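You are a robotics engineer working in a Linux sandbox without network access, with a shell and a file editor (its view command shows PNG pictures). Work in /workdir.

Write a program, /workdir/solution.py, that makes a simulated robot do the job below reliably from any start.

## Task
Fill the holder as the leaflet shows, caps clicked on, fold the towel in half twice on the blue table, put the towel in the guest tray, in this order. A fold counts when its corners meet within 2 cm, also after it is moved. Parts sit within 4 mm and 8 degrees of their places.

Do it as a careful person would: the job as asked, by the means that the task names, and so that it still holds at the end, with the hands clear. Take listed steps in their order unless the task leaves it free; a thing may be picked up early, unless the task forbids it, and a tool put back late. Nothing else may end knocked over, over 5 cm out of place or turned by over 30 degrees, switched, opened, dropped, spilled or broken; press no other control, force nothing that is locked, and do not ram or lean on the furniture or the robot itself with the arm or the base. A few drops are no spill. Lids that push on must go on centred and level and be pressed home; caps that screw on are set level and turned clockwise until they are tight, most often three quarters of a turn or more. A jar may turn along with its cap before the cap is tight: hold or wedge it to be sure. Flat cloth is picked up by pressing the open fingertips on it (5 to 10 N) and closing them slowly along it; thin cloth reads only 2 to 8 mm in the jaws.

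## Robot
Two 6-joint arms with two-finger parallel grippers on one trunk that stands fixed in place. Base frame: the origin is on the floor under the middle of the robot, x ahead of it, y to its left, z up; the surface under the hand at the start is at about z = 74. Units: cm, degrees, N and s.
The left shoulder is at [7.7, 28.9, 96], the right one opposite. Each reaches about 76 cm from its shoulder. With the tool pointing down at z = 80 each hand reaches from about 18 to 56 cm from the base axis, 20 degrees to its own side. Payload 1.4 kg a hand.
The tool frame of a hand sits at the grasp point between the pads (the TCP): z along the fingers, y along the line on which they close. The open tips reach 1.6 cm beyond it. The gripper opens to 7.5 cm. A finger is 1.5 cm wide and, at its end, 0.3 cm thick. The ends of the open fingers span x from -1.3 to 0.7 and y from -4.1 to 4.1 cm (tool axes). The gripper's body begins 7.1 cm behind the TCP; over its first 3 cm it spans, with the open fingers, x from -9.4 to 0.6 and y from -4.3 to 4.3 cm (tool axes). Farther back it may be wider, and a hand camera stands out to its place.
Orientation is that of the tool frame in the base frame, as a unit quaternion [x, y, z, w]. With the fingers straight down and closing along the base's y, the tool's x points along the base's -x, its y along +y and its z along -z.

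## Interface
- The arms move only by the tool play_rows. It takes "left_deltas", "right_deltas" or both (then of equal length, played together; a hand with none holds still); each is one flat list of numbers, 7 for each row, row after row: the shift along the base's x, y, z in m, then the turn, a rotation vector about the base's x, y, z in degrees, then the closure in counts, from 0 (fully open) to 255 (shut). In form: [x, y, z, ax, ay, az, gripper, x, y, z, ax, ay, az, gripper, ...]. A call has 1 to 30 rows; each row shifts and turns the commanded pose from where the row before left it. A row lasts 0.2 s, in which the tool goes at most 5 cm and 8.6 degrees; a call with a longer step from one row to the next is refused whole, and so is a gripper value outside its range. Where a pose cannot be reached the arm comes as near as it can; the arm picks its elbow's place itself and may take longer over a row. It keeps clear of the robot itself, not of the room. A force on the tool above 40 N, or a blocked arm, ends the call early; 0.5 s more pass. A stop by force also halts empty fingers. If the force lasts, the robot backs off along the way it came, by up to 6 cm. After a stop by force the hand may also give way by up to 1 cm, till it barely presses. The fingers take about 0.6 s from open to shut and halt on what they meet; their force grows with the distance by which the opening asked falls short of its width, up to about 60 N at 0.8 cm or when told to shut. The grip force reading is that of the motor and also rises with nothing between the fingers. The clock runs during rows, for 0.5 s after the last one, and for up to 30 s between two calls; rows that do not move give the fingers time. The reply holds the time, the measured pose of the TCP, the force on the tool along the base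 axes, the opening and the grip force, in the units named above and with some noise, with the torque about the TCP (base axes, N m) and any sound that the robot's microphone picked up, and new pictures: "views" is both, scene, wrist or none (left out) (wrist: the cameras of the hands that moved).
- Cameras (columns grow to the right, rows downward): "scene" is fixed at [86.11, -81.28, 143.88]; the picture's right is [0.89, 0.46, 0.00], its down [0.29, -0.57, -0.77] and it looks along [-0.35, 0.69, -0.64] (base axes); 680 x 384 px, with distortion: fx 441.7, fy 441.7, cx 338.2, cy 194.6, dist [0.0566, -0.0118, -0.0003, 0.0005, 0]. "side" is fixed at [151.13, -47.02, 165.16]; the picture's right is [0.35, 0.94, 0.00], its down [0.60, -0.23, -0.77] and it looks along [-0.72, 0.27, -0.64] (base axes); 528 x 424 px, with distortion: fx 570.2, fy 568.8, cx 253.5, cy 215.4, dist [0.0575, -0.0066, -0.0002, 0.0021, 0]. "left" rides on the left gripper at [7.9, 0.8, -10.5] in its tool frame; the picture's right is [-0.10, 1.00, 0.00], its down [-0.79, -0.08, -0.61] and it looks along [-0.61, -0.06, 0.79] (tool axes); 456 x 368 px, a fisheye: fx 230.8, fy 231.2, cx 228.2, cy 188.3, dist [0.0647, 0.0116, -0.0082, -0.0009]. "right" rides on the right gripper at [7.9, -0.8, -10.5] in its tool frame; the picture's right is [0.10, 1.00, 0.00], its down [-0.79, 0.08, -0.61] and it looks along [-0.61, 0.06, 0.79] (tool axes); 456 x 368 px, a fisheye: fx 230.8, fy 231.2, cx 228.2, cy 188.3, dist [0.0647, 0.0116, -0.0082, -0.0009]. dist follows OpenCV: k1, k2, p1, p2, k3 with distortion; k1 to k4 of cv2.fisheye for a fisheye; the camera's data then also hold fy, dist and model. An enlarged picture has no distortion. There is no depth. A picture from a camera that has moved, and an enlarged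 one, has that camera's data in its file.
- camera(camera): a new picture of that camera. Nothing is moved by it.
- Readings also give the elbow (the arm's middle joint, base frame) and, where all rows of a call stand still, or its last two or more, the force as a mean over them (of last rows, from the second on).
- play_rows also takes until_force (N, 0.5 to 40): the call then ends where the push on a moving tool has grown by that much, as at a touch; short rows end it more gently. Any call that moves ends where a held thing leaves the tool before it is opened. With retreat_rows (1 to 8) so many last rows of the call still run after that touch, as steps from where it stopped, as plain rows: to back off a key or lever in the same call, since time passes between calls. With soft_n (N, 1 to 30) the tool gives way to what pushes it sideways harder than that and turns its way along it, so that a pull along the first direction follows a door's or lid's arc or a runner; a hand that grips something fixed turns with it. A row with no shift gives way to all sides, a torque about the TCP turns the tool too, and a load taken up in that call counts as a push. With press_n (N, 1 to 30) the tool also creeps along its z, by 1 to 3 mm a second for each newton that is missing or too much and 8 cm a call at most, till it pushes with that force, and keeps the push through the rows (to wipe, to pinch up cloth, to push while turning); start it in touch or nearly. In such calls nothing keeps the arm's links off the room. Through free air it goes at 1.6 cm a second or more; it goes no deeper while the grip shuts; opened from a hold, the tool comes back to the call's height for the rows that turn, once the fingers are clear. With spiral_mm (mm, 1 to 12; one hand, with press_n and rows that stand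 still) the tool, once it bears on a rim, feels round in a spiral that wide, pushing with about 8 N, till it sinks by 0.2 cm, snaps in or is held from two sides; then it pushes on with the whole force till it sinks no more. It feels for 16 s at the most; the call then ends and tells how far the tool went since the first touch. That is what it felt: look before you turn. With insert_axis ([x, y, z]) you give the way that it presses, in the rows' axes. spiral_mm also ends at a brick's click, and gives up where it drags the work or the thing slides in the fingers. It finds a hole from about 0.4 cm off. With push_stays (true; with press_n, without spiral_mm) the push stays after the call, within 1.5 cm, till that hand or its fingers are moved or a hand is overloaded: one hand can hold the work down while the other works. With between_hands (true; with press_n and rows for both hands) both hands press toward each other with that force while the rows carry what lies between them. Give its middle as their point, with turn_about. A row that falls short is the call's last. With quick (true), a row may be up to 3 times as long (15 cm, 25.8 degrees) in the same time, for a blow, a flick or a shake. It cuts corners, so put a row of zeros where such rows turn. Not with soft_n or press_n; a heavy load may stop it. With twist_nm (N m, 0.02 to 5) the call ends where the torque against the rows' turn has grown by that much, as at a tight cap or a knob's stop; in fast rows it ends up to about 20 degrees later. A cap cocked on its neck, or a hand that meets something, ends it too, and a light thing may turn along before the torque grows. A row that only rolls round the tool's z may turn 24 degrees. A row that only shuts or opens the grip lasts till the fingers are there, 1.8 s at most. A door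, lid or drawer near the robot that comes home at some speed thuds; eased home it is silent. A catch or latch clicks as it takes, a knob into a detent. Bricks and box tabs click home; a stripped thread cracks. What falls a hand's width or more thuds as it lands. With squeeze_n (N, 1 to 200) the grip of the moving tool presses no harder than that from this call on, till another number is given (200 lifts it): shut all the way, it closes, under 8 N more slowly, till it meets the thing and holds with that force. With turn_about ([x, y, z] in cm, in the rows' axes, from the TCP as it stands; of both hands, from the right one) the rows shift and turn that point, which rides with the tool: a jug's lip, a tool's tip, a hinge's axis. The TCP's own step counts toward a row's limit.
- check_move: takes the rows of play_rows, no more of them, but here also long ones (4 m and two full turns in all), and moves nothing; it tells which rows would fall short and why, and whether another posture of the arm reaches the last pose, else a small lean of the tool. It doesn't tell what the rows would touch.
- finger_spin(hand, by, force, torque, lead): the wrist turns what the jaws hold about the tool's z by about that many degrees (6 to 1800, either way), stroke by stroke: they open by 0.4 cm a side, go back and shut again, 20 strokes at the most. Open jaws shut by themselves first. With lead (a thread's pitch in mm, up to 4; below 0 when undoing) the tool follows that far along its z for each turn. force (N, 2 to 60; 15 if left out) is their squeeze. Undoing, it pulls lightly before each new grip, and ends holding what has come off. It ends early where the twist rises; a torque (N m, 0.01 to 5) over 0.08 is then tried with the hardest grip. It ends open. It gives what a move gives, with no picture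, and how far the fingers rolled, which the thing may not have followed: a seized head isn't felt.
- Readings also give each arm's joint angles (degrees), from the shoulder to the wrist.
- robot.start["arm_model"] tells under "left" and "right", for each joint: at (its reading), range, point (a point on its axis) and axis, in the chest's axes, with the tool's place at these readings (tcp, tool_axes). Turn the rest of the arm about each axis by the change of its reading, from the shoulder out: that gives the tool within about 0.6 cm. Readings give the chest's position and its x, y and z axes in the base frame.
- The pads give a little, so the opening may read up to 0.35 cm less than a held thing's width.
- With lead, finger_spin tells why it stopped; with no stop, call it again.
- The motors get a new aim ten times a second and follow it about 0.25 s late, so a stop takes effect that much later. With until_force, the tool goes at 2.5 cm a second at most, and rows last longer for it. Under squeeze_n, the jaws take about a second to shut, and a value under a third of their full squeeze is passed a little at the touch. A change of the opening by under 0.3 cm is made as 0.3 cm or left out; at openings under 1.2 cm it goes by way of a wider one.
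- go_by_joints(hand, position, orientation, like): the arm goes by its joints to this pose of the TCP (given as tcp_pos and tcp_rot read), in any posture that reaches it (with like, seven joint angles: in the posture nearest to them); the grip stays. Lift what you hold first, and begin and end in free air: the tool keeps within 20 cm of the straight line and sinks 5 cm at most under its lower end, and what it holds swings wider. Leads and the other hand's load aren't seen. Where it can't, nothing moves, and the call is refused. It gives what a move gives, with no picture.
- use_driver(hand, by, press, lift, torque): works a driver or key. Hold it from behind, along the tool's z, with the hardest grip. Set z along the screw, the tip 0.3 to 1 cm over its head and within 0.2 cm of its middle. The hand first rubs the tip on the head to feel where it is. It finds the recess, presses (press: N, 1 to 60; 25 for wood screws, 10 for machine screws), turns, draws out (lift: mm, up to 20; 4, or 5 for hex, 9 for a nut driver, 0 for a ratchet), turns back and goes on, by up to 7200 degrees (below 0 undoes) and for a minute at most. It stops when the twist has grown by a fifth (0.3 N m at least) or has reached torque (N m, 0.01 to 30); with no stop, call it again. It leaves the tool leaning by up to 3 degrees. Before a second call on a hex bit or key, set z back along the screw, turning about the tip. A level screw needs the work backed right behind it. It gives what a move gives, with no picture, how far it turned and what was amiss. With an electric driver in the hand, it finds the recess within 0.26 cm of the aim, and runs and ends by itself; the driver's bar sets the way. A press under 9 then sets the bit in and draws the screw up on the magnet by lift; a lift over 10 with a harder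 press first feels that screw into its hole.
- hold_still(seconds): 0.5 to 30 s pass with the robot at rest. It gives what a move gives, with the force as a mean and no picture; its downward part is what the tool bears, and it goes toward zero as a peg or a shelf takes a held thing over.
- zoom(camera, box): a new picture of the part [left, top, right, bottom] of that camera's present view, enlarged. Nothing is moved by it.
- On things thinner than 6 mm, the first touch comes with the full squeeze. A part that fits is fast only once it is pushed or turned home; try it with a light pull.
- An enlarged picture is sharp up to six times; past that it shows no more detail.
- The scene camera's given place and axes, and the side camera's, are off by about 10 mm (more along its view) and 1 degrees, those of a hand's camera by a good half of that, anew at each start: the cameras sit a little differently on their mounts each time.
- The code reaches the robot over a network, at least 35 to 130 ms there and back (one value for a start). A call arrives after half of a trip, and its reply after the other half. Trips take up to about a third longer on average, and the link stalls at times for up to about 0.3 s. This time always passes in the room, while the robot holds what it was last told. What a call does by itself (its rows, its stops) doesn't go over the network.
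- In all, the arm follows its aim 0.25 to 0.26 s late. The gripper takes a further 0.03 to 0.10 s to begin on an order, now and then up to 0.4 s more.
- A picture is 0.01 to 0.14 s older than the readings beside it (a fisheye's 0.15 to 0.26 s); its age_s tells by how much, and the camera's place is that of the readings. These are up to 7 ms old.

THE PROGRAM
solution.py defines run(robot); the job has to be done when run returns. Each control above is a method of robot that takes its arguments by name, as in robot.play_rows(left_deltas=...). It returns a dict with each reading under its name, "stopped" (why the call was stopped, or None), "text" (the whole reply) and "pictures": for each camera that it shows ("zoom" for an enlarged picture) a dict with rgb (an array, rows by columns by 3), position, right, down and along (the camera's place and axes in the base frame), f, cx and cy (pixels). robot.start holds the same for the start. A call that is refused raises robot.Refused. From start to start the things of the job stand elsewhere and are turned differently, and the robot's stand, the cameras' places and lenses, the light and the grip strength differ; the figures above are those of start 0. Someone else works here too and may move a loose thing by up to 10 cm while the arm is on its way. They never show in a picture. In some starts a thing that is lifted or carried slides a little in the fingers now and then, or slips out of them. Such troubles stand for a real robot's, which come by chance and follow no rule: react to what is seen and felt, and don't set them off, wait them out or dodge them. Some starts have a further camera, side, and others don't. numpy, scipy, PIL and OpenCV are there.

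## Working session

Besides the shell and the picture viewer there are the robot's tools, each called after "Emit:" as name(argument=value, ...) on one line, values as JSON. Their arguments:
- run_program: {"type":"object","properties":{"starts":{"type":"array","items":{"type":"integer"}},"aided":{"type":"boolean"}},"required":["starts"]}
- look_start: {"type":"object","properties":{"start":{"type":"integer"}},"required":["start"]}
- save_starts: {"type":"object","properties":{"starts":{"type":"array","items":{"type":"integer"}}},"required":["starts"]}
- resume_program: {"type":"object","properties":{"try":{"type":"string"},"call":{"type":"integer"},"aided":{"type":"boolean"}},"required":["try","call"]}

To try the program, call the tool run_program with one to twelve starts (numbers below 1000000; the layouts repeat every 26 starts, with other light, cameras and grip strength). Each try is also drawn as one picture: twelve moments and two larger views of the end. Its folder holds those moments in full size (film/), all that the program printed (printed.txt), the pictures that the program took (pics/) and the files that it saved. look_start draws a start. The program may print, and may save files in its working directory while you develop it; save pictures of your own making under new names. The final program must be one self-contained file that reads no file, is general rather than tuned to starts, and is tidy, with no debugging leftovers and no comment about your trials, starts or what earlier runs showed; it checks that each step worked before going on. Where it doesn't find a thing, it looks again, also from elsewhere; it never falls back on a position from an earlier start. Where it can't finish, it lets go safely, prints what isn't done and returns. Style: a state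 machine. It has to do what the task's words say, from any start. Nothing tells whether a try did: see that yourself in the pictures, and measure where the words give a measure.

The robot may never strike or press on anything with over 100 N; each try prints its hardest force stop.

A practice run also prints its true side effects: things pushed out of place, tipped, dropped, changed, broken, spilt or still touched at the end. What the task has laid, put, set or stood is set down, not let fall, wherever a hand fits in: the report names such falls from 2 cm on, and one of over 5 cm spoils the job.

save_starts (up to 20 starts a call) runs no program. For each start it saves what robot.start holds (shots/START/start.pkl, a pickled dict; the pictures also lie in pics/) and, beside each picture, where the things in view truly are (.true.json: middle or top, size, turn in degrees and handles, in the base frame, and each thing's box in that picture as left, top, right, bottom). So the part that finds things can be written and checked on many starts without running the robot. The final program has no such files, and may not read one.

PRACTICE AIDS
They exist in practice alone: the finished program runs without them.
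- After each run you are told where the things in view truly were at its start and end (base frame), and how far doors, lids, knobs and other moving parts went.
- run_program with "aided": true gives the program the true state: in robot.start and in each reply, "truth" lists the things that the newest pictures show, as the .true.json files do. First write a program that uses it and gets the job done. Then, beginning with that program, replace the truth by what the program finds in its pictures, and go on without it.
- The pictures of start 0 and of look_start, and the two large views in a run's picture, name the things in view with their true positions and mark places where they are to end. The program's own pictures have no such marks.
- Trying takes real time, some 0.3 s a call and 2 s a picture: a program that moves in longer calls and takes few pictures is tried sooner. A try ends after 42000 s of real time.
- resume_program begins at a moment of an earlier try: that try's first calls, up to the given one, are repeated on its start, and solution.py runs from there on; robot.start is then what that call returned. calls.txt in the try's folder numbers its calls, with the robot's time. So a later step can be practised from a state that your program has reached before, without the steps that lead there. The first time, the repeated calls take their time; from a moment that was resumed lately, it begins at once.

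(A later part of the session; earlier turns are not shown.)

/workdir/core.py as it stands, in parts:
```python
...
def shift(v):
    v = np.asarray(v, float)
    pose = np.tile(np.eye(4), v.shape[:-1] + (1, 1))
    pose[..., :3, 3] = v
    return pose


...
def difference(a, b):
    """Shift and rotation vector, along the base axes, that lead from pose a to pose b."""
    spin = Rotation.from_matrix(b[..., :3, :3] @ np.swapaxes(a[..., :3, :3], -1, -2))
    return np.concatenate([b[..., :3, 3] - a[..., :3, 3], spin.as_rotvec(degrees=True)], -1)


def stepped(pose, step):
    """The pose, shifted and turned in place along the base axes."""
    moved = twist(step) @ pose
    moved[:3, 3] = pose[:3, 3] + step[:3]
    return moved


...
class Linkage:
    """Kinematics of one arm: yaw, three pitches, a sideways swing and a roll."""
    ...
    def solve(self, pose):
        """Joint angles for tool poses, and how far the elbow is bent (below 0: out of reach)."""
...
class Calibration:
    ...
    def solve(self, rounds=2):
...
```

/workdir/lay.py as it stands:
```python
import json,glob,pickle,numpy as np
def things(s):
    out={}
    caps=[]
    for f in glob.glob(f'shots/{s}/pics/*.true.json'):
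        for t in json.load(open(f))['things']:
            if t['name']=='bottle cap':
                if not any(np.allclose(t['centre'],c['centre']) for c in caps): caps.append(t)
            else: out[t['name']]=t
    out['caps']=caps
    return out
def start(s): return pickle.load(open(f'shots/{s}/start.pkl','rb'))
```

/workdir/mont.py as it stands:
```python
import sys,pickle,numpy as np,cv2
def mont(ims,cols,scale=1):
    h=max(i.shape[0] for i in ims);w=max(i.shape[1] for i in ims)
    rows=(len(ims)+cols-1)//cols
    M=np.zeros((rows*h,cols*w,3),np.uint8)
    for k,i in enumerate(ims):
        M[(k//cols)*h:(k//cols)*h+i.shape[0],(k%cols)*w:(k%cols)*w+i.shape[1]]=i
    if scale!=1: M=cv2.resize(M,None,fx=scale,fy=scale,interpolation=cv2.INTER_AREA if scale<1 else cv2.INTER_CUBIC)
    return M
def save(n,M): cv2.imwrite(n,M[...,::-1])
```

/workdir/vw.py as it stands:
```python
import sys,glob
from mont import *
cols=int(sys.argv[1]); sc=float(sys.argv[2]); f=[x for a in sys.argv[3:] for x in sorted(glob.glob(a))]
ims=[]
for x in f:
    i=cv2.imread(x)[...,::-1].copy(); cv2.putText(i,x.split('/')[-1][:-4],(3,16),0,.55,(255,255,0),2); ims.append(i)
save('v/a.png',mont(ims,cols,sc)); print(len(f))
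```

```bash
cd /workdir && ls runs/013_start18/pics | grep png | tail -14 | tr '\n' ' '; python vw.py 3 1.3 $(ls runs/013_start18/pics/*.png | tail -6) && cp v/a.png v/b.png; python vw.py 2 1.6 runs/013_start9/pics/04[58]_left.png; python - <<'E'
import pickle
C=pickle.load(open('runs/013_start18/calls.pkl','rb'))
for n in (53,126,127,145,146,147,158):
    print(n,C[n-1][2]['text'][:700].replace('\n',' | '));print()
print([k for k in C[145][2]])
E
```

```text
135_left.png 139_left.png 141_left.png 144_left.png 154_left.png 156_left.png 158_left.png 161_left.png 165_left.png 167_left.png 175_left.png 177_left.png 179_left.png 182_left.png 6
2
53 time_s: 92.1 | left_tcp_pos: [20.98, 49.89, 100.77] | left_tcp_rot: [-0.463, 0.876, 0.07, 0.118] | left_wrist_force: [-0.1, -0.2, -0.2] | left_mean force: [0.15, 0.05, 0.05] | left_ft_torque: [-0.01, 0.01, 0.02] | left_finger_gap: 7.49 | left_finger_force: 0.0 | left_joint angles: [-52.4, -9.6, 0.0, 106.4, 67.6, 91.7, 3.1] | left_elbow: [4.5, 28.1, 121.99] | right_tcp_pos: [47.51, -2.08, 79.73] | right_tcp_rot: [-0.269, 0.941, 0.047, 0.2] | right_wrist_force: [-2.8, -2.8, 6.7] | right_mean force: [-2.41, -1.01, 8.02] | right_ft_torque: [0.01, 0.14, -0.01] | right_finger_gap: 3.07 | right_finger_force: 27.2 | right_joint angles: [34.5, 47.4, 0.0, 80.6, 28.4, 92.1, 2.1] | right_elbow: [23.69, -17.89, 113.89] | right joints allow a

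126 time_s: 174.2 | left_tcp_pos: [47.25, 19.33, 80.8] | left_tcp_rot: [0.131, 0.991, -0.005, 0.003] | left_wrist_force: [0.8, 0.2, -0.6] | left_ft_torque: [-0.01, 0.01, -0.02] | left_finger_gap: 2.98 | left_finger_force: 27.1 | left_joint angles: [14.4, 51.8, 0.0, 69.2, 58.7, 89.5, -0.7] | left_elbow: [28.0, 24.41, 112.31] | right_tcp_pos: [20.88, -50.05, 100.72] | right_tcp_rot: [0.459, 0.876, -0.077, 0.13] | right_wrist_force: [0.7, 0.2, 0.8] | right_ft_torque: [0.01, -0.02, 0.0] | right_finger_gap: 4.16 | right_finger_force: 0.0 | right_joint angles: [-52.7, -10.9, 0.0, 107.7, 65.9, 91.6, 2.4] | right_elbow: [4.19, -27.6, 121.89] | left joints allow a turn about the tool's z of: [120.0, -120.0] | chest position: [0.0, -0.01, 9

127 time_s: 193.0 | left_tcp_pos: [47.23, 19.03, 79.37] | left_tcp_rot: [0.131, 0.991, 0.003, 0.018] | left_wrist_force: [1.4, 0.0, 9.1] | left_mean force: [-0.52, 0.15, 7.32] | left_ft_torque: [0.01, 0.09, -0.03] | left_finger_gap: 2.98 | left_finger_force: 27.2 | left_joint angles: [15.1, 51.5, 0.0, 73.0, 53.6, 90.6, 0.0] | left_elbow: [27.91, 24.12, 112.41] | right_tcp_pos: [20.88, -50.05, 100.72] | right_tcp_rot: [0.459, 0.876, -0.077, 0.13] | right_wrist_force: [0.1, -0.6, 0.3] | right_mean force: [0.01, -0.03, -0.02] | right_ft_torque: [0.03, 0.02, -0.04] | right_finger_gap: 4.16 | right_finger_force: 0.0 | right_joint angles: [-52.7, -10.9, 0.0, 107.7, 65.9, 91.6, 2.4] | right_elbow: [4.19, -27.6, 121.89] | left joints allow 

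145 time_s: 212.2 | left_tcp_pos: [47.63, 2.08, 84.17] | left_tcp_rot: [0.296, 0.952, -0.034, 0.075] | left_wrist_force: [-2.5, 0.8, 4.5] | left_ft_torque: [0.01, 0.05, 0.0] | left_finger_gap: 2.4 | left_finger_force: 26.8 | left_joint angles: [33.5, 62.2, 0.0, 40.9, 67.6, 88.6, -1.0] | left_elbow: [27.1, 15.99, 108.28] | right_tcp_pos: [20.88, -50.05, 100.72] | right_tcp_rot: [0.459, 0.876, -0.077, 0.13] | right_wrist_force: [0.2, 0.2, -0.1] | right_ft_torque: [-0.01, -0.02, -0.02] | right_finger_gap: 4.16 | right_finger_force: 0.0 | right_joint angles: [-52.7, -10.9, 0.0, 107.7, 65.9, 91.6, 2.4] | right_elbow: [4.19, -27.6, 121.89] | left joints allow a turn about the tool's z of: [120.0, -120.0] | chest position: [-0.01, -0.01,

146 time_s: 224.5 | left_tcp_pos: [48.14, 1.99, 83.62] | left_tcp_rot: [0.296, 0.949, -0.041, 0.104] | left_wrist_force: [1.4, 0.2, 0.4] | left_mean force: [-0.96, 0.76, 9.76] | left_ft_torque: [-0.03, 0.05, 0.04] | left_finger_gap: 2.4 | left_finger_force: 26.3 | left_joint angles: [33.3, 58.3, 0.0, 49.8, 59.2, 88.8, -1.2] | left_elbow: [26.4, 16.59, 109.9] | right_tcp_pos: [20.89, -50.05, 100.72] | right_tcp_rot: [0.459, 0.876, -0.077, 0.13] | right_wrist_force: [-0.1, -0.1, -0.4] | right_mean force: [-0.02, -0.02, -0.04] | right_ft_torque: [0.0, -0.02, 0.01] | right_finger_gap: 4.16 | right_finger_force: 0.1 | right_joint angles: [-52.7, -10.9, 0.0, 107.7, 65.9, 91.6, 2.4] | right_elbow: [4.19, -27.6, 121.89] | left joints allow 

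147 time_s: 225.5 | left_tcp_pos: [48.47, 1.8, 83.42] | left_tcp_rot: [0.296, 0.948, -0.042, 0.109] | left_wrist_force: [-0.4, -0.2, -0.2] | left_mean force: [-0.32, 0.26, 0.31] | left_ft_torque: [0.01, 0.04, -0.02] | left_finger_gap: 3.49 | left_finger_force: 0.1 | left_joint angles: [33.3, 58.6, 0.0, 49.6, 58.4, 88.8, -1.2] | left_elbow: [26.51, 16.49, 109.79] | right_tcp_pos: [20.89, -50.04, 100.72] | right_tcp_rot: [0.459, 0.876, -0.077, 0.13] | right_wrist_force: [-0.3, 0.1, -1.0] | right_mean force: [-0.07, 0.1, 0.23] | right_ft_torque: [-0.03, 0.02, 0.0] | right_finger_gap: 4.16 | right_finger_force: 0.1 | right_joint angles: [-52.7, -10.9, 0.0, 107.7, 65.9, 91.6, 2.4] | right_elbow: [4.19, -27.6, 121.89] | left joints allow 

158 time_s: 238.0 | left_tcp_pos: [28.96, 20.73, 85.59] | left_tcp_rot: [0.328, 0.941, -0.035, 0.075] | left_wrist_force: [1.3, -0.5, 0.8] | left_ft_torque: [0.02, 0.02, -0.02] | left_finger_gap: 0.0 | left_finger_force: 23.3 | left_joint angles: [22.4, 2.8, 0.0, 130.2, 38.2, 86.4, -15.7] | left_elbow: [8.98, 28.73, 122.4] | right_tcp_pos: [20.89, -50.05, 100.72] | right_tcp_rot: [0.459, 0.876, -0.077, 0.13] | right_wrist_force: [0.4, -0.6, 0.0] | right_ft_torque: [-0.05, -0.02, -0.01] | right_finger_gap: 4.16 | right_finger_force: 0.0 | right_joint angles: [-52.7, -10.9, 0.0, 107.7, 65.9, 91.6, 2.4] | right_elbow: [4.19, -27.6, 121.89] | left joints allow a turn about the tool's z of: [100.0, -140.0] | chest position: [0.0, -0.01

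['stopped', 'text', 'time_s', 'left_tcp_pos', 'left_tcp_rot', 'left_wrist_force', 'left_mean force', 'left_ft_torque', 'left_finger_gap', 'left_finger_force', 'left_joint angles', 'left_elbow', 'right_tcp_pos', 'right_tcp_rot', 'right_wrist_force', 'right_mean force', 'right_ft_torque', 'right_finger_gap', 'right_finger_force', 'right_joint angles', 'right_elbow', "left joints allow a turn about the tool's z of", 'the left tool went since the first touch', 'chest position', 'chest axes', 'stopped in row 5 (left hand)', 'truth', 'pictures']
```

View /workdir/v/b.png

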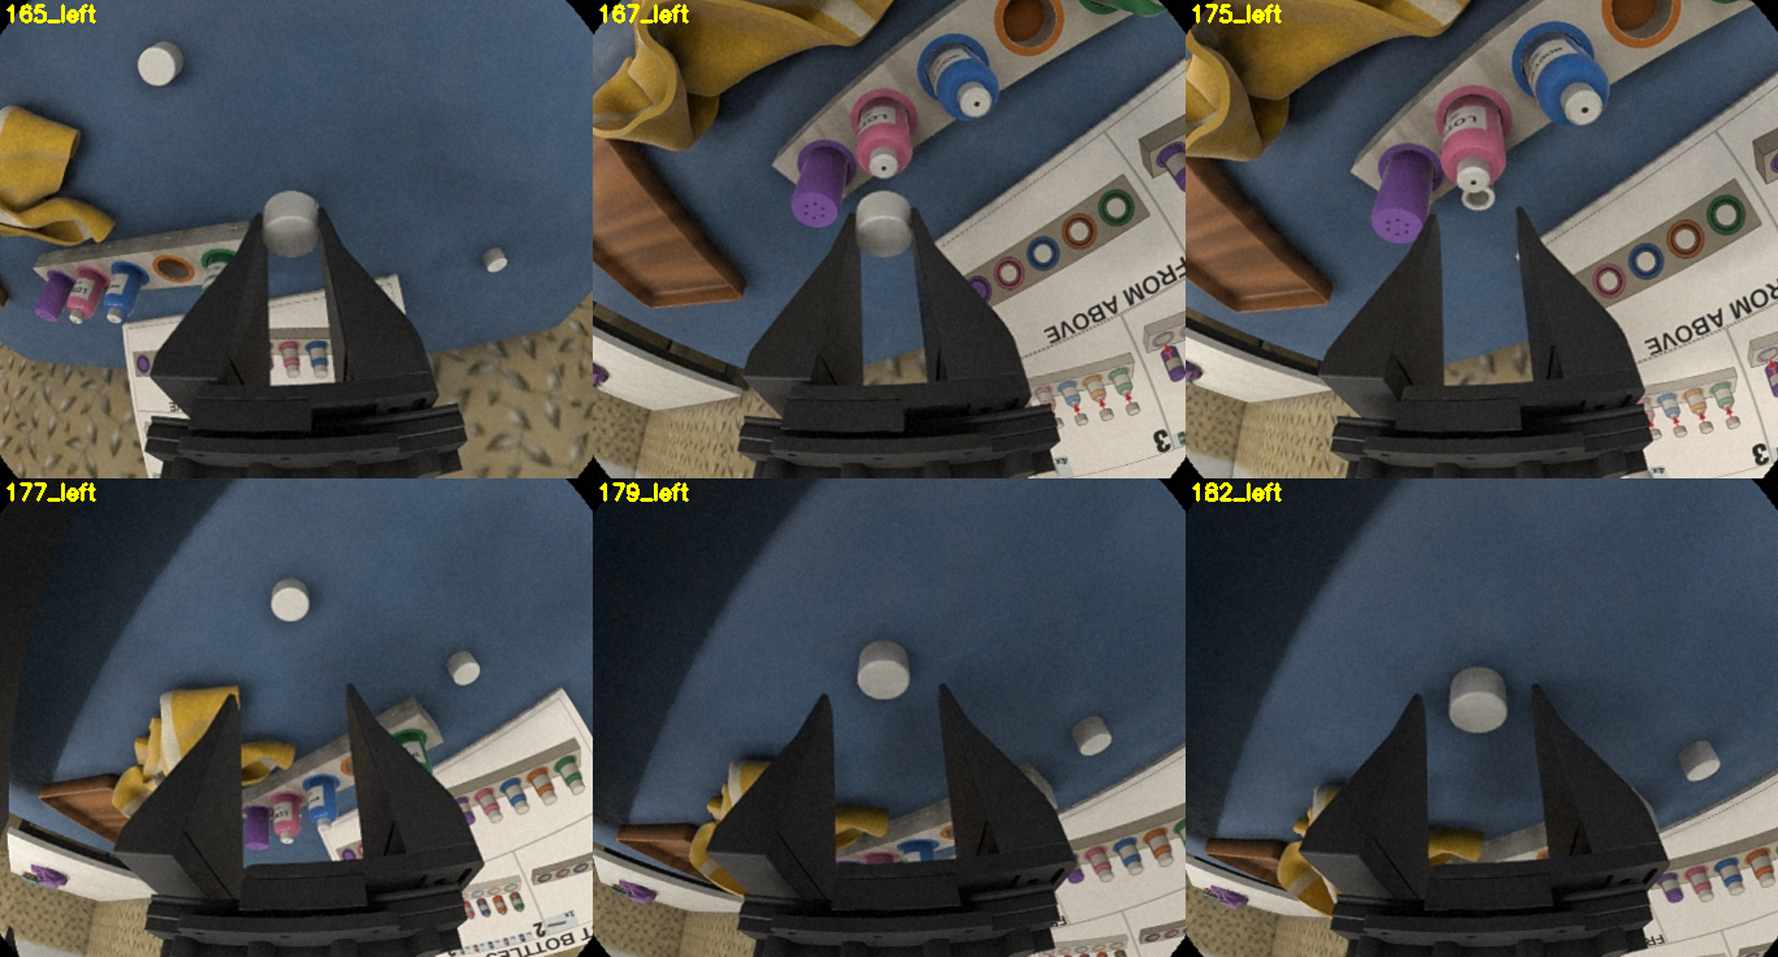

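View /workdir/v/a.png

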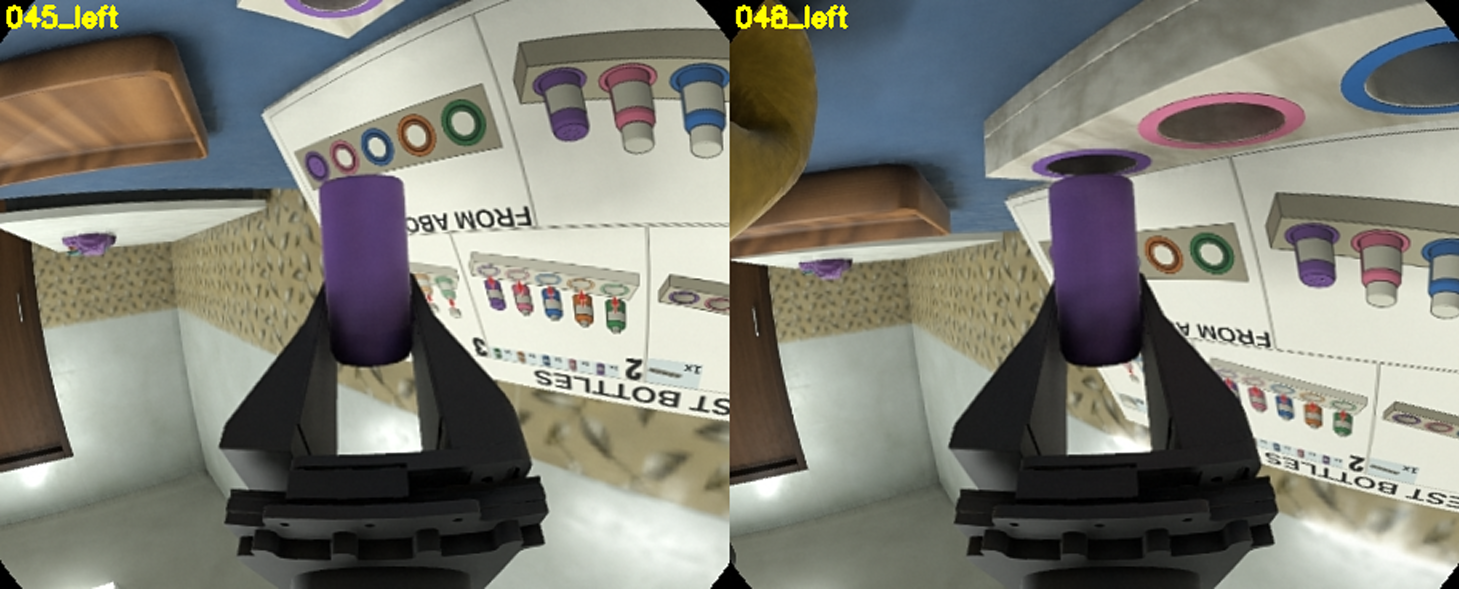

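```bash
cd /workdir && head -5 runs/013_start18/calls.txt | cut -c1-200; sed -n 140,150p runs/013_start18/calls.txt | cut -c1-200; cat runs/013_start18/printed.txt | tail; python - <<'E'
import pickle
C=pickle.load(open('runs/013_start18/calls.pkl','rb'))
for n in (53,127,146):
    print(n,C[n-1][2]['text'][700:].replace('\n',' | '));print()
for n in (130,142,143,144,145,146,147,149):
    print(n,[(t['name'],t['centre'],t.get('tilt')) for t in C[n-1][2].get('truth',[]) if 'centre' in t and abs(t['centre'][0]-48)<6 and abs(t['centre'][1]-2)<5])
print(C[141][2]['truth'][:3])
E
```

```text
1 3.3 s play_rows
2 6.3 s play_rows
3 6.4 s camera
4 8.9 s play_rows
5 8.9 s camera
140 205.8 s camera
141 208.7 s play_rows
142 208.8 s camera
143 210.0 s play_rows
144 210.8 s play_rows
145 212.2 s play_rows
146 224.5 s play_rows
147 225.5 s play_rows
148 226.5 s play_rows
149 226.6 s camera
150 229.8 s play_rows
<run_path>.Trouble: the left arm stopped: stopped in row 6 (left hand): the held thing left the tool; the commanded pose is now the measured one
53  turn about the tool's z of: [120.0, -120.0] | the right tool went since the first touch: [-0.06, 0.05, 0.02] | chest position: [-0.01, -0.01, 96.0] | chest axes: [[1.0, 0.0, 0.0001], [0.0, 1.0, 0.0], [-0.0001, 0.0, 1.0]]

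127 a turn about the tool's z of: [120.0, -120.0] | the left tool went since the first touch: [-0.17, -0.1, 0.04] | chest position: [-0.01, -0.01, 96.0] | chest axes: [[1.0, 0.0, 0.0001], [0.0, 1.0, 0.0001], [-0.0001, -0.0001, 1.0]]

146 a turn about the tool's z of: [120.0, -120.0] | the left tool went since the first touch: [0.42, -0.2, -0.61] | chest position: [0.0, -0.01, 96.0] | chest axes: [[1.0, 0.0, 0.0], [0.0, 1.0, 0.0], [0.0, 0.0, 1.0]] | stopped in row 5 (left hand): it sank and bears again, or is held from two sides; the commanded pose is now the measured one

130 [('mini lotion bottle', [47.6, 2.3, 78.4], 0)]
142 [('mini lotion bottle', [47.6, 2.3, 78.4], 0), ('bottle cap', [48.0, 2.0, 85.9], 0)]
143 [('mini lotion bottle', [47.6, 2.3, 78.4], 0), ('bottle cap', [47.9, 2.0, 83.2], 1)]
144 [('mini lotion bottle', [47.6, 2.3, 78.4], 0), ('bottle cap', [47.9, 2.0, 83.0], 1)]
145 [('mini lotion bottle', [47.6, 2.3, 78.4], 0), ('bottle cap', [47.9, 2.0, 82.8], 1)]
146 [('mini lotion bottle', [47.6, 2.3, 78.4], 0), ('bottle cap', [48.1, 1.9, 82.5], 34)]
147 [('mini lotion bottle', [47.6, 2.3, 78.4], 0), ('bottle cap', [52.9, -1.8, 74.9], 180)]
149 [('mini lotion bottle', [47.6, 2.3, 78.4], 0), ('bottle cap', [52.9, -1.8, 74.8], 180)]
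[{'name': 'mini shampoo bottle', 'centre': [47.6, 19.3, 78.4], 'size': [3.2, 3.2, 7.2], 'yaw': -76.0, 'tilt': 0, 'foot_top_z': [74.8, 82.0]}, {'name': 'mini hair oil bottle', 'centre': [18.2, 33.6, 77.6], 'size': [3.2, 3.2, 7.2], 'yaw': 150.0, 'tilt': 0, 'foot_top_z': [74.0, 81.2]}, {'name': 'mini body wash bottle', 'centre': [47.6, 8.0, 78.4], 'size': [3.2, 3.2, 7.2], 'yaw': -56.0, 'tilt': 0, 'foot_top_z': [74.8, 82.0]}]
```

```bash
cd /workdir && python - <<'E'
import pickle,numpy as np
C=pickle.load(open('runs/013_start9/calls.pkl','rb'))
for n in range(37,48):
    print(n,[(t['name'][:9],t['centre'],t.get('tilt'),t.get('yaw')) for t in C[n-1][2].get('truth',[]) if 'centre' in t and ('talc' in t['name'] or 'holder' in t['name'])])
print([t for t in C[39][2]['truth'] if 'holder' in t['name']])
C=pickle.load(open('runs/013_start18/calls.pkl','rb'))
for n in (51,52,53,54,55,76,77,78,100,101,102,125,126,127,128,129):
    print(n,[(t['name'][:9],t['centre'],t.get('tilt'),t.get('yaw')) for t in C[n-1][2].get('truth',[]) if 'centre' in t and ((abs(t['centre'][0]-47.5)<2 and t['centre'][2]>78) or 'holder' in t['name'])])
E
```

```text
37 [('talc shak', [63.0, -8.0, 88.2], 1, 26.0), ('bottle ho', [62.5, 3.0, 75.2], 0, -90.0)]
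38 [('talc shak', [62.5, -8.2, 81.2], 1, 26.0), ('bottle ho', [62.5, 3.0, 75.2], 0, -90.0)]
39 [('talc shak', [62.4, -8.2, 80.3], 1, 26.0), ('bottle ho', [62.5, 3.0, 75.2], 0, -90.0)]
40 [('talc shak', [62.4, -8.2, 80.3], 1, 26.0), ('bottle ho', [62.5, 3.0, 75.2], 0, -90.0)]
41 [('talc shak', [62.8, -8.4, 80.5], 1, 26.0), ('bottle ho', [62.5, 3.0, 75.2], 0, -90.0)]
42 [('talc shak', [62.4, -8.2, 79.6], 1, 26.0), ('bottle ho', [62.5, 3.0, 75.2], 0, -90.0)]
43 [('talc shak', [62.5, -8.2, 79.8], 1, 26.0), ('bottle ho', [62.5, 3.0, 75.2], 0, -90.0)]
44 [('talc shak', [62.5, -8.4, 80.1], 1, 26.0), ('bottle ho', [62.5, 3.0, 75.2], 0, -90.0)]
45 [('talc shak', [62.5, -8.4, 80.4], 1, 26.0), ('bottle ho', [62.5, 3.0, 75.2], 0, -90.0)]
46 [('talc shak', [62.7, -8.6, 79.7], 1, 26.0), ('bottle ho', [62.5, 3.0, 75.2], 0, -90.0)]
47 [('talc shak', [62.0, -9.5, 79.9], 12, 29.0), ('bottle ho', [62.5, 3.0, 75.2], 0, -90.0)]
[{'name': 'bottle holder', 'centre': [62.5, 3.0, 75.2], 'size': [28.6, 6.0, 2.4], 'yaw': -90.0, 'tilt': 0, 'foot_top_z': [74.0, 76.4]}]
51 [('talc shak', [47.5, -3.1, 80.1], 1, 70.0), ('bottle ho', [47.5, 8.0, 75.2], 0, -90.0)]
52 [('talc shak', [47.6, -3.1, 78.1], 0, 70.0), ('bottle ho', [47.5, 8.0, 75.2], 0, -90.0)]
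53 [('talc shak', [47.6, -3.1, 78.1], 1, 69.0), ('bottle ho', [47.5, 8.0, 75.2], 0, -90.0)]
54 [('talc shak', [47.5, -3.2, 78.1], 0, 69.0), ('bottle ho', [47.5, 8.0, 75.2], 0, -90.0)]
55 [('talc shak', [47.5, -3.2, 78.1], 1, 67.0), ('bottle ho', [47.5, 8.0, 75.2], 0, -90.0)]
76 [('mini loti', [47.5, 2.4, 80.6], 1, -78.0), ('talc shak', [47.5, -3.3, 78.1], 0, 67.0), ('bottle ho', [47.5, 8.0, 75.2], 0, -90.0)]
77 [('mini loti', [47.7, 2.3, 78.4], 0, -78.0), ('talc shak', [47.5, -3.3, 78.1], 0, 67.0), ('bottle ho', [47.5, 8.0, 75.2], 0, -90.0)]
78 [('mini loti', [47.6, 2.3, 78.4], 0, -78.0), ('talc shak', [47.5, -3.3, 78.1], 0, 67.0), ('bottle ho', [47.5, 8.0, 75.2], 0, -90.0)]
100 [('mini body', [47.4, 8.0, 80.7], 0, -56.0), ('mini loti', [47.6, 2.3, 78.4], 0, -78.0), ('talc shak', [47.5, -3.3, 78.1], 0, 67.0), ('bottle ho', [47.5, 8.0, 75.2], 0, -90.0)]
101 [('mini body', [47.5, 8.0, 78.4], 1, -56.0), ('mini loti', [47.6, 2.3, 78.4], 0, -78.0), ('talc shak', [47.5, -3.3, 78.1], 0, 67.0), ('bottle ho', [47.5, 8.0, 75.2], 0, -90.0)]
102 [('mini body', [47.6, 8.0, 78.4], 0, -56.0), ('mini loti', [47.6, 2.3, 78.4], 0, -78.0), ('talc shak', [47.5, -3.3, 78.1], 0, 67.0), ('bottle ho', [47.5, 8.0, 75.2], 0, -90.0)]
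125 [('mini sham', [47.4, 19.3, 80.7], 1, -78.0), ('mini body', [47.6, 8.0, 78.4], 0, -56.0), ('mini loti', [47.6, 2.3, 78.4], 0, -78.0), ('talc shak', [47.5, -3.3, 78.1], 0, 67.0), ('bottle ho', [47.5, 8.0, 75.2], 0, -90.0)]
126 [('mini sham', [47.3, 19.4, 79.8], 1, -78.0), ('mini body', [47.6, 8.0, 78.4], 0, -56.0), ('mini loti', [47.6, 2.3, 78.4], 0, -78.0), ('talc shak', [47.5, -3.3, 78.1], 0, 67.0), ('bottle ho', [47.5, 8.0, 75.2], 0, -90.0)]
127 [('mini sham', [47.4, 19.2, 78.5], 3, -78.0), ('mini body', [47.6, 8.0, 78.4], 0, -56.0), ('mini loti', [47.6, 2.3, 78.4], 0, -78.0), ('talc shak', [47.5, -3.3, 78.1], 0, 67.0), ('bottle ho', [47.5, 8.0, 75.2], 0, -90.0)]
128 [('mini sham', [47.6, 19.2, 78.4], 0, -78.0), ('mini body', [47.6, 8.0, 78.4], 0, -56.0), ('mini loti', [47.6, 2.3, 78.4], 0, -78.0), ('talc shak', [47.5, -3.3, 78.1], 0, 67.0), ('bottle ho', [47.5, 8.0, 75.2], 0, -90.0)]
129 [('mini sham', [47.6, 19.3, 78.4], 0, -76.0), ('mini body', [47.6, 8.0, 78.4], 0, -56.0), ('mini loti', [47.6, 2.3, 78.4], 0, -78.0), ('talc shak', [47.5, -3.3, 78.1], 0, 67.0), ('bottle ho', [47.5, 8.0, 75.2], 0, -90.0)]
```

```bash
cd /workdir && cat > f1.py <<'E'
import pickle,sys
from core import *
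import lay
np.set_printoptions(precision=2,suppress=True,linewidth=220)
run,s,hand,a,b=sys.argv[1],int(sys.argv[2]),sys.argv[3],int(sys.argv[4]),int(sys.argv[5])
C=pickle.load(open(f'runs/{run}_start{s}/calls.pkl','rb'))
def rp(r):
    p=shift(r[hand+'_tcp_pos']); p[:3,:3]=Rotation.from_quat(r[hand+'_tcp_rot']).as_matrix(); return p
K=Linkage(hand); cmd=rp(lay.start(s)); qprev=K.solve(cmd)[0]
for n,(c,k,r) in enumerate(C,1):
    if c!='play_rows': continue
    if hand+'_deltas' in k:
        for row in np.reshape(k[hand+'_deltas'],(-1,7)): cmd=stepped(cmd,row[:6]*[100,100,100,1,1,1])
    if r['stopped'] or 'press_n' in k: cmd=rp(r)
    qc=K.solve(cmd)[0]; qm=K.solve(rp(r))[0]
    if a<=n<=b: print(n,'rows',len(k.get(hand+'_deltas',[]))//7,'dq_cmd',qc-qprev,'err',qm-qc,'pos',difference(cmd,rp(r))[:3],'STOP' if r['stopped'] else '')
    qprev=qc
E
python f1.py 013 9 left 14 46; python f1.py 013 18 left 57 126
```

```text
14 rows 10 dq_cmd [-47.93   6.01  -3.66 -20.54  -0.59   4.22] err [ 0.21  0.01 -0.09  0.21 -0.36 -0.11] pos [-0.04  0.04  0.01] 
16 rows 8 dq_cmd [-10.76  38.32 -35.65 -12.87 -28.43   2.3 ] err [ 0.2  -0.7   0.8   0.12  0.1  -0.3 ] pos [-0.2   0.29  0.16] 
18 rows 5 dq_cmd [ 18.08  11.39 -22.21  40.47 -12.65 -49.68] err [ 0.21 -0.2  -0.17  0.56  0.12 -0.12] pos [-0.1   0.21  0.23] 
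20 rows 5 dq_cmd [ 19.34 -20.83  36.75 -12.66   0.15  -4.92] err [-0.2   0.83 -1.23  0.74 -0.01 -0.01] pos [ 0.23 -0.07 -0.06] 
22 rows 9 dq_cmd [-32.8   -6.69   4.5  -28.47   9.79   5.79] err [ 0.12  0.67 -0.23  0.26 -0.34 -0.2 ] pos [-0.03  0.02 -0.45] 
24 rows 5 dq_cmd [ 15.5  -20.55  26.91  -3.68  -1.73  -4.84] err [-0.27  0.08  0.37 -0.42  0.1   0.14] pos [-0.06 -0.17 -0.21] 
26 rows 15 dq_cmd [  7.22  35.81 -29.52 -38.84  16.07  83.63] err [-0.03 -0.38  0.75 -0.45 -0.32 -0.06] pos [-0.16 -0.16  0.02] 
28 rows 4 dq_cmd [-0.14  6.86  2.12 -9.59  0.19  0.28] err [-0.   -0.67  0.35  0.18 -0.3  -0.22] pos [-0.05 -0.09  0.42] 
30 rows 2 dq_cmd [-0.06  1.79  0.33 -1.99  0.    0.05] err [ 0.02 -0.49  0.28  0.04 -0.26 -0.28] pos [-0.02 -0.03  0.33] 
31 rows 2 dq_cmd [-0.02  1.18  0.09 -1.24 -0.04  0.06] err [-0.02 -0.43  0.34  0.02 -0.09 -0.24] pos [-0.05 -0.04  0.22] 
33 rows 1 dq_cmd [0. 0. 0. 0. 0. 0.] err [ 0.06 -0.27 -0.09  0.12 -0.12 -0.14] pos [0.09 0.06 0.3 ] 
34 rows 6 dq_cmd [ -0.04 -11.61  -4.04  15.63   0.04   0.02] err [-0.05  0.21  0.61  0.29 -0.12 -0.14] pos [-0.38 -0.17 -0.73] 
36 rows 15 dq_cmd [-42.98  17.31 -33.85  14.66  -0.44   0.64] err [ 0.13  0.07 -0.12  0.28  0.14  0.11] pos [ 0.07  0.18 -0.09] 
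38 rows 4 dq_cmd [ -0.45   5.21   5.85 -10.21  -0.05  -0.16] err [ 0.12 -0.67  0.93 -0.29  0.05  0.14] pos [-0.04  0.19  0.19] 
39 rows 1 dq_cmd [ 0.02  0.96 -1.    0.31  0.09 -0.03] err [ 0.03 -0.51  1.44 -0.72  0.2   0.22] pos [-0.18  0.2  -0.24] 
41 rows 1 dq_cmd [-0.    0.68 -1.24  0.6   0.06 -0.22] err [ 0.12 -0.06 -0.08  0.3   0.02  0.01] pos [0.05 0.14 0.04] 
42 rows 1 dq_cmd [-0.09 -0.46  1.56 -1.05  0.18  0.21] err [ 0.06  0.37  0.12  0.35 -0.24 -0.11] pos [-0.22  0.14 -0.61] 
43 rows 1 dq_cmd [ 0.06 -0.41 -0.24 -0.03  0.27  0.12] err [-0.03  0.56  0.31  0.2   0.09  0.03] pos [-0.28  0.15 -0.94] 
44 rows 1 dq_cmd [ 0.09 -0.2  -0.17  0.14 -0.34 -0.13] err [-0.    0.92 -0.08  0.29 -0.16  0.18] pos [-0.28  0.1  -1.09] 
45 rows 1 dq_cmd [-0.03 -0.37  0.4  -0.1   0.25 -0.16] err [ 0.03  0.59  0.29 -0.07 -0.14  0.22] pos [-0.23  0.11 -0.87] 
46 rows 8 dq_cmd [ 0.07  2.03 -0.5  -0.97 -0.54  0.23] err [0. 0. 0. 0. 0. 0.] pos [0. 0. 0.] STOP
57 rows 0 dq_cmd [0. 0. 0. 0. 0. 0.] err [0. 0. 0. 0. 0. 0.] pos [0. 0. 0.] 
58 rows 0 dq_cmd [0. 0. 0. 0. 0. 0.] err [0. 0. 0. 0. 0. 0.] pos [0. 0. 0.] 
59 rows 6 dq_cmd [-25.88  21.6   12.54 -28.63  -0.86  -2.07] err [ 0.36 -0.55  0.17 -0.13 -0.44 -0.14] pos [0.01 0.08 0.2 ] 
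61 rows 3 dq_cmd [ -0.06   6.97   4.92 -11.19   0.44  -0.13] err [ 0.2  -0.35 -0.26  0.27 -0.53  0.16] pos [0.17 0.02 0.26] 
63 rows 2 dq_cmd [ 0.56  1.81  1.09 -2.96 -0.27 -0.58] err [-0.06 -0.47  0.04  0.25 -0.29  0.44] pos [ 0.07 -0.13  0.21] 
64 rows 2 dq_cmd [ 0.28  1.63  0.44 -2.22 -0.25 -0.31] err [-0.06 -0.51 -0.03  0.37 -0.03  0.1 ] pos [ 0.04 -0.04  0.26] 
66 rows 1 dq_cmd [0. 0. 0. 0. 0. 0.] err [ 0.29 -0.27  0.08  0.22 -0.38 -0.  ] pos [-0.08  0.    0.11] 
67 rows 6 dq_cmd [ -0.2  -11.96 -11.02  22.94   0.04   0.2 ] err [ 0.11  0.25  0.3   0.11 -0.34  0.07] pos [-0.2  -0.16 -0.24] 
69 rows 18 dq_cmd [-61.29  47.81 -77.4   31.37  -8.56 -44.63] err [ 0.07  0.26 -0.22  0.42 -0.13  0.23] pos [-0.11  0.09 -0.12] 
71 rows 4 dq_cmd [ -0.34   0.21  15.06 -15.34   0.19   0.1 ] err [ 0.22  0.05 -0.53  0.54 -0.46  0.29] pos [0.02 0.04 0.19] 
72 rows 1 dq_cmd [-0.15  0.32  0.55 -0.47  0.32 -0.06] err [ 0.13  0.2  -0.18  0.29 -0.37  0.17] pos [-0.08  0.05 -0.1 ] 
74 rows 1 dq_cmd [ 0.02  0.81 -1.32  0.7   0.26  0.08] err [ 0.24 -0.21  0.47 -0.14 -0.4   0.11] pos [-0.05  0.14 -0.04] 
75 rows 1 dq_cmd [-0.11  0.42 -0.66  0.44  0.03  0.06] err [ 0.09 -0.29  0.61 -0.32 -0.29  0.12] pos [-0.08  0.04 -0.03] 
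76 rows 1 dq_cmd [ 0.15  0.08 -0.13  0.17 -0.11 -0.01] err [ 0.1   0.47 -0.8   0.8  -0.24  0.18] pos [-0.07  0.05 -0.05] 
77 rows 8 dq_cmd [-0.01  0.84  4.78 -6.09 -0.04 -0.06] err [ 0.05  0.33 -1.88  1.81 -0.14  0.27] pos [ 0.07 -0.06  0.54] 
78 rows 1 dq_cmd [0. 0. 0. 0. 0. 0.] err [ 0.05  0.16 -0.65  0.74 -0.14  0.27] pos [-0.04  0.01  0.15] 
79 rows 4 dq_cmd [ -0.    -2.37 -10.41  12.78   0.     0.  ] err [ 0.12  0.82 -0.84  0.63 -0.24  0.18] pos [-0.05  0.06 -0.32] 
81 rows 15 dq_cmd [ 42.34 -52.48  81.59 -31.28   7.72  44.66] err [ 0.18  0.05  0.1  -0.06 -0.56 -0.43] pos [-0.04 -0.05 -0.06] 
83 rows 3 dq_cmd [  0.35   7.15   5.67 -12.85  -0.18   0.31] err [-0.01 -0.39  0.35 -0.4  -0.36  0.04] pos [ 0.04 -0.11  0.05] 
85 rows 2 dq_cmd [ 0.18  2.28  0.4  -2.06 -0.29 -0.6 ] err [ 0.42 -0.16  0.24 -0.08 -0.59 -0.41] pos [-0.1   0.04 -0.  ] 
86 rows 2 dq_cmd [-0.43  1.52  0.86 -2.81  0.23  0.44] err [ 0.31  0.08 -0.31  0.18 -0.4  -0.01] pos [0.13 0.05 0.06] 
87 rows 1 dq_cmd [ 0.11 -0.24  0.56 -0.28 -0.2  -0.4 ] err [ 0.17  0.19  0.04 -0.21 -0.22  0.09] pos [ 0.    0.01 -0.09] 
88 rows 1 dq_cmd [ 0.15 -0.11 -0.35  0.4  -0.18 -0.1 ] err [ 0.18  0.2   0.27 -0.26 -0.26  0.27] pos [-0.15 -0.03 -0.17] 
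89 rows 1 dq_cmd [-0.02 -0.01 -0.23  0.05  0.05 -0.18] err [ 0.21  0.24  0.06 -0.12 -0.34  0.33] pos [-0.07 -0.04 -0.12] 
91 rows 1 dq_cmd [0. 0. 0. 0. 0. 0.] err [-0.07  0.02  0.05 -0.12 -0.36  0.04] pos [ 0.02 -0.14 -0.02] 
92 rows 6 dq_cmd [ -0.08 -13.22 -11.58  24.77   0.02   0.08] err [ 0.18 -0.04  0.64 -0.16 -0.46  0.03] pos [-0.29 -0.1  -0.24] 
94 rows 10 dq_cmd [-34.99  46.16 -68.67  22.27   2.1   13.45] err [ 0.06 -0.67  1.38 -0.78 -0.46  0.07] pos [-0.19 -0.01 -0.08] 
96 rows 4 dq_cmd [ -0.33   1.45  12.88 -14.27  -0.01   0.55] err [ 0.24 -0.42  0.25 -0.21 -0.44 -0.22] pos [0.09 0.05 0.22] 
97 rows 1 dq_cmd [-0.18  0.08  1.02 -0.8  -0.02  0.29] err [ 0.24 -0.31  0.34 -0.27 -0.51  0.04] pos [0.03 0.04 0.1 ] 
99 rows 1 dq_cmd [ 0.1   0.29 -0.31  0.12 -0.08 -0.33] err [ 0.12 -0.22  0.34 -0.19 -0.43 -0.05] pos [-0.05 -0.    0.03] 
100 rows 1 dq_cmd [ 0.13 -0.08 -0.   -0.07 -0.08  0.1 ] err [ 0.04 -0.23  0.41 -0.22 -0.33 -0.22] pos [-0.09 -0.    0.01] 
101 rows 8 dq_cmd [ 0.04  2.17  2.53 -4.73 -0.1   0.2 ] err [-0.02 -0.69  0.23  0.1  -0.18 -0.07] pos [-0.01 -0.07  0.45] 
102 rows 1 dq_cmd [0. 0. 0. 0. 0. 0.] err [-0.08 -0.33  0.2  -0.05 -0.35  0.02] pos [-0.08 -0.15  0.18] 
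103 rows 4 dq_cmd [ 0.07 -4.07 -7.33 11.39 -0.01 -0.07] err [ 0.03 -0.07  1.15 -0.75 -0.3   0.14] pos [-0.23  0.04 -0.44] 
105 rows 10 dq_cmd [ 36.82 -18.85  31.68  -2.9   -1.97 -13.87] err [ 0.13  0.28  0.03 -0.13 -0.49  0.11] pos [-0.   -0.07 -0.18] 
107 rows 3 dq_cmd [ 0.16  4.68  5.41 -9.81  0.31 -0.22] err [-0.02 -0.43  0.2  -0.26 -0.26  0.21] pos [ 0.11 -0.09  0.17] 
109 rows 2 dq_cmd [ 0.14  1.98  0.43 -1.69 -0.18 -0.13] err [ 0.05 -0.6   0.4  -0.3  -0.36  0.24] pos [ 0.05 -0.09  0.2 ] 
110 rows 2 dq_cmd [-0.07  1.36  0.4  -1.76  0.11 -0.03] err [-0.05 -0.18  0.07  0.05 -0.31  0.21] pos [ 0.01 -0.14  0.09] 
111 rows 1 dq_cmd [ 0.1  -0.42  0.35 -0.37 -0.05  0.03] err [-0.09  0.15 -0.01 -0.11 -0.18  0.23] pos [ 0.03 -0.12 -0.09] 
112 rows 1 dq_cmd [ 0.04 -0.34  0.08  0.17 -0.13 -0.02] err [ 0.1   0.24  0.12 -0.2  -0.5   0.13] pos [-0.05 -0.1  -0.18] 
113 rows 1 dq_cmd [-0.19 -0.08 -0.13  0.08  0.32  0.1 ] err [ 0.23  0.36  0.2  -0.29 -0.6  -0.01] pos [-0.11 -0.06 -0.28] 
115 rows 1 dq_cmd [0. 0. 0. 0. 0. 0.] err [ 0.29  0.02  0.21 -0.11 -0.38  0.16] pos [-0.11  0.03 -0.08] 
116 rows 6 dq_cmd [ -0.03  -9.14 -10.38  19.51   0.     0.03] err [ 0.2   0.56  0.27 -0.22 -0.45 -0.09] pos [-0.12 -0.03 -0.42] 
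118 rows 6 dq_cmd [-24.26  20.77 -35.48  14.45  -0.24  -0.59] err [ 0.14 -0.47  0.68 -0.59 -0.52  0.02] pos [ 0.   -0.05  0.04] 
120 rows 4 dq_cmd [ -0.12   3.41  10.04 -12.5   -0.02  -0.26] err [ 0.18 -0.5   0.42 -0.43 -0.48  0.11] pos [ 0.07 -0.03  0.17] 
121 rows 1 dq_cmd [-0.04  0.2   0.42 -0.49 -0.04 -0.09] err [ 0.24 -0.59  0.74 -0.65 -0.35  0.3 ] pos [0.04 0.05 0.11] 
123 rows 1 dq_cmd [-0.04 -0.84  1.96 -1.99 -0.13 -0.02] err [ 0.18  0.14  0.28 -0.21 -0.43 -0.04] pos [-0.09  0.04 -0.22] 
124 rows 1 dq_cmd [ 0.06 -0.72  0.43 -0.43  0.09  0.34] err [ 0.08  0.57  0.05 -0.11 -0.24  0.  ] pos [-0.12  0.02 -0.43] 
125 rows 1 dq_cmd [ 0.1  -0.43  0.24 -0.1  -0.2  -0.04] err [ 0.13  0.15  0.67 -0.62 -0.31  0.02] pos [-0.13  0.04 -0.39] 
126 rows 8 dq_cmd [ 0.1   0.78  1.88 -2.44 -0.2   0.05] err [0. 0. 0. 0. 0. 0.] pos [0. 0. 0.] STOP
```

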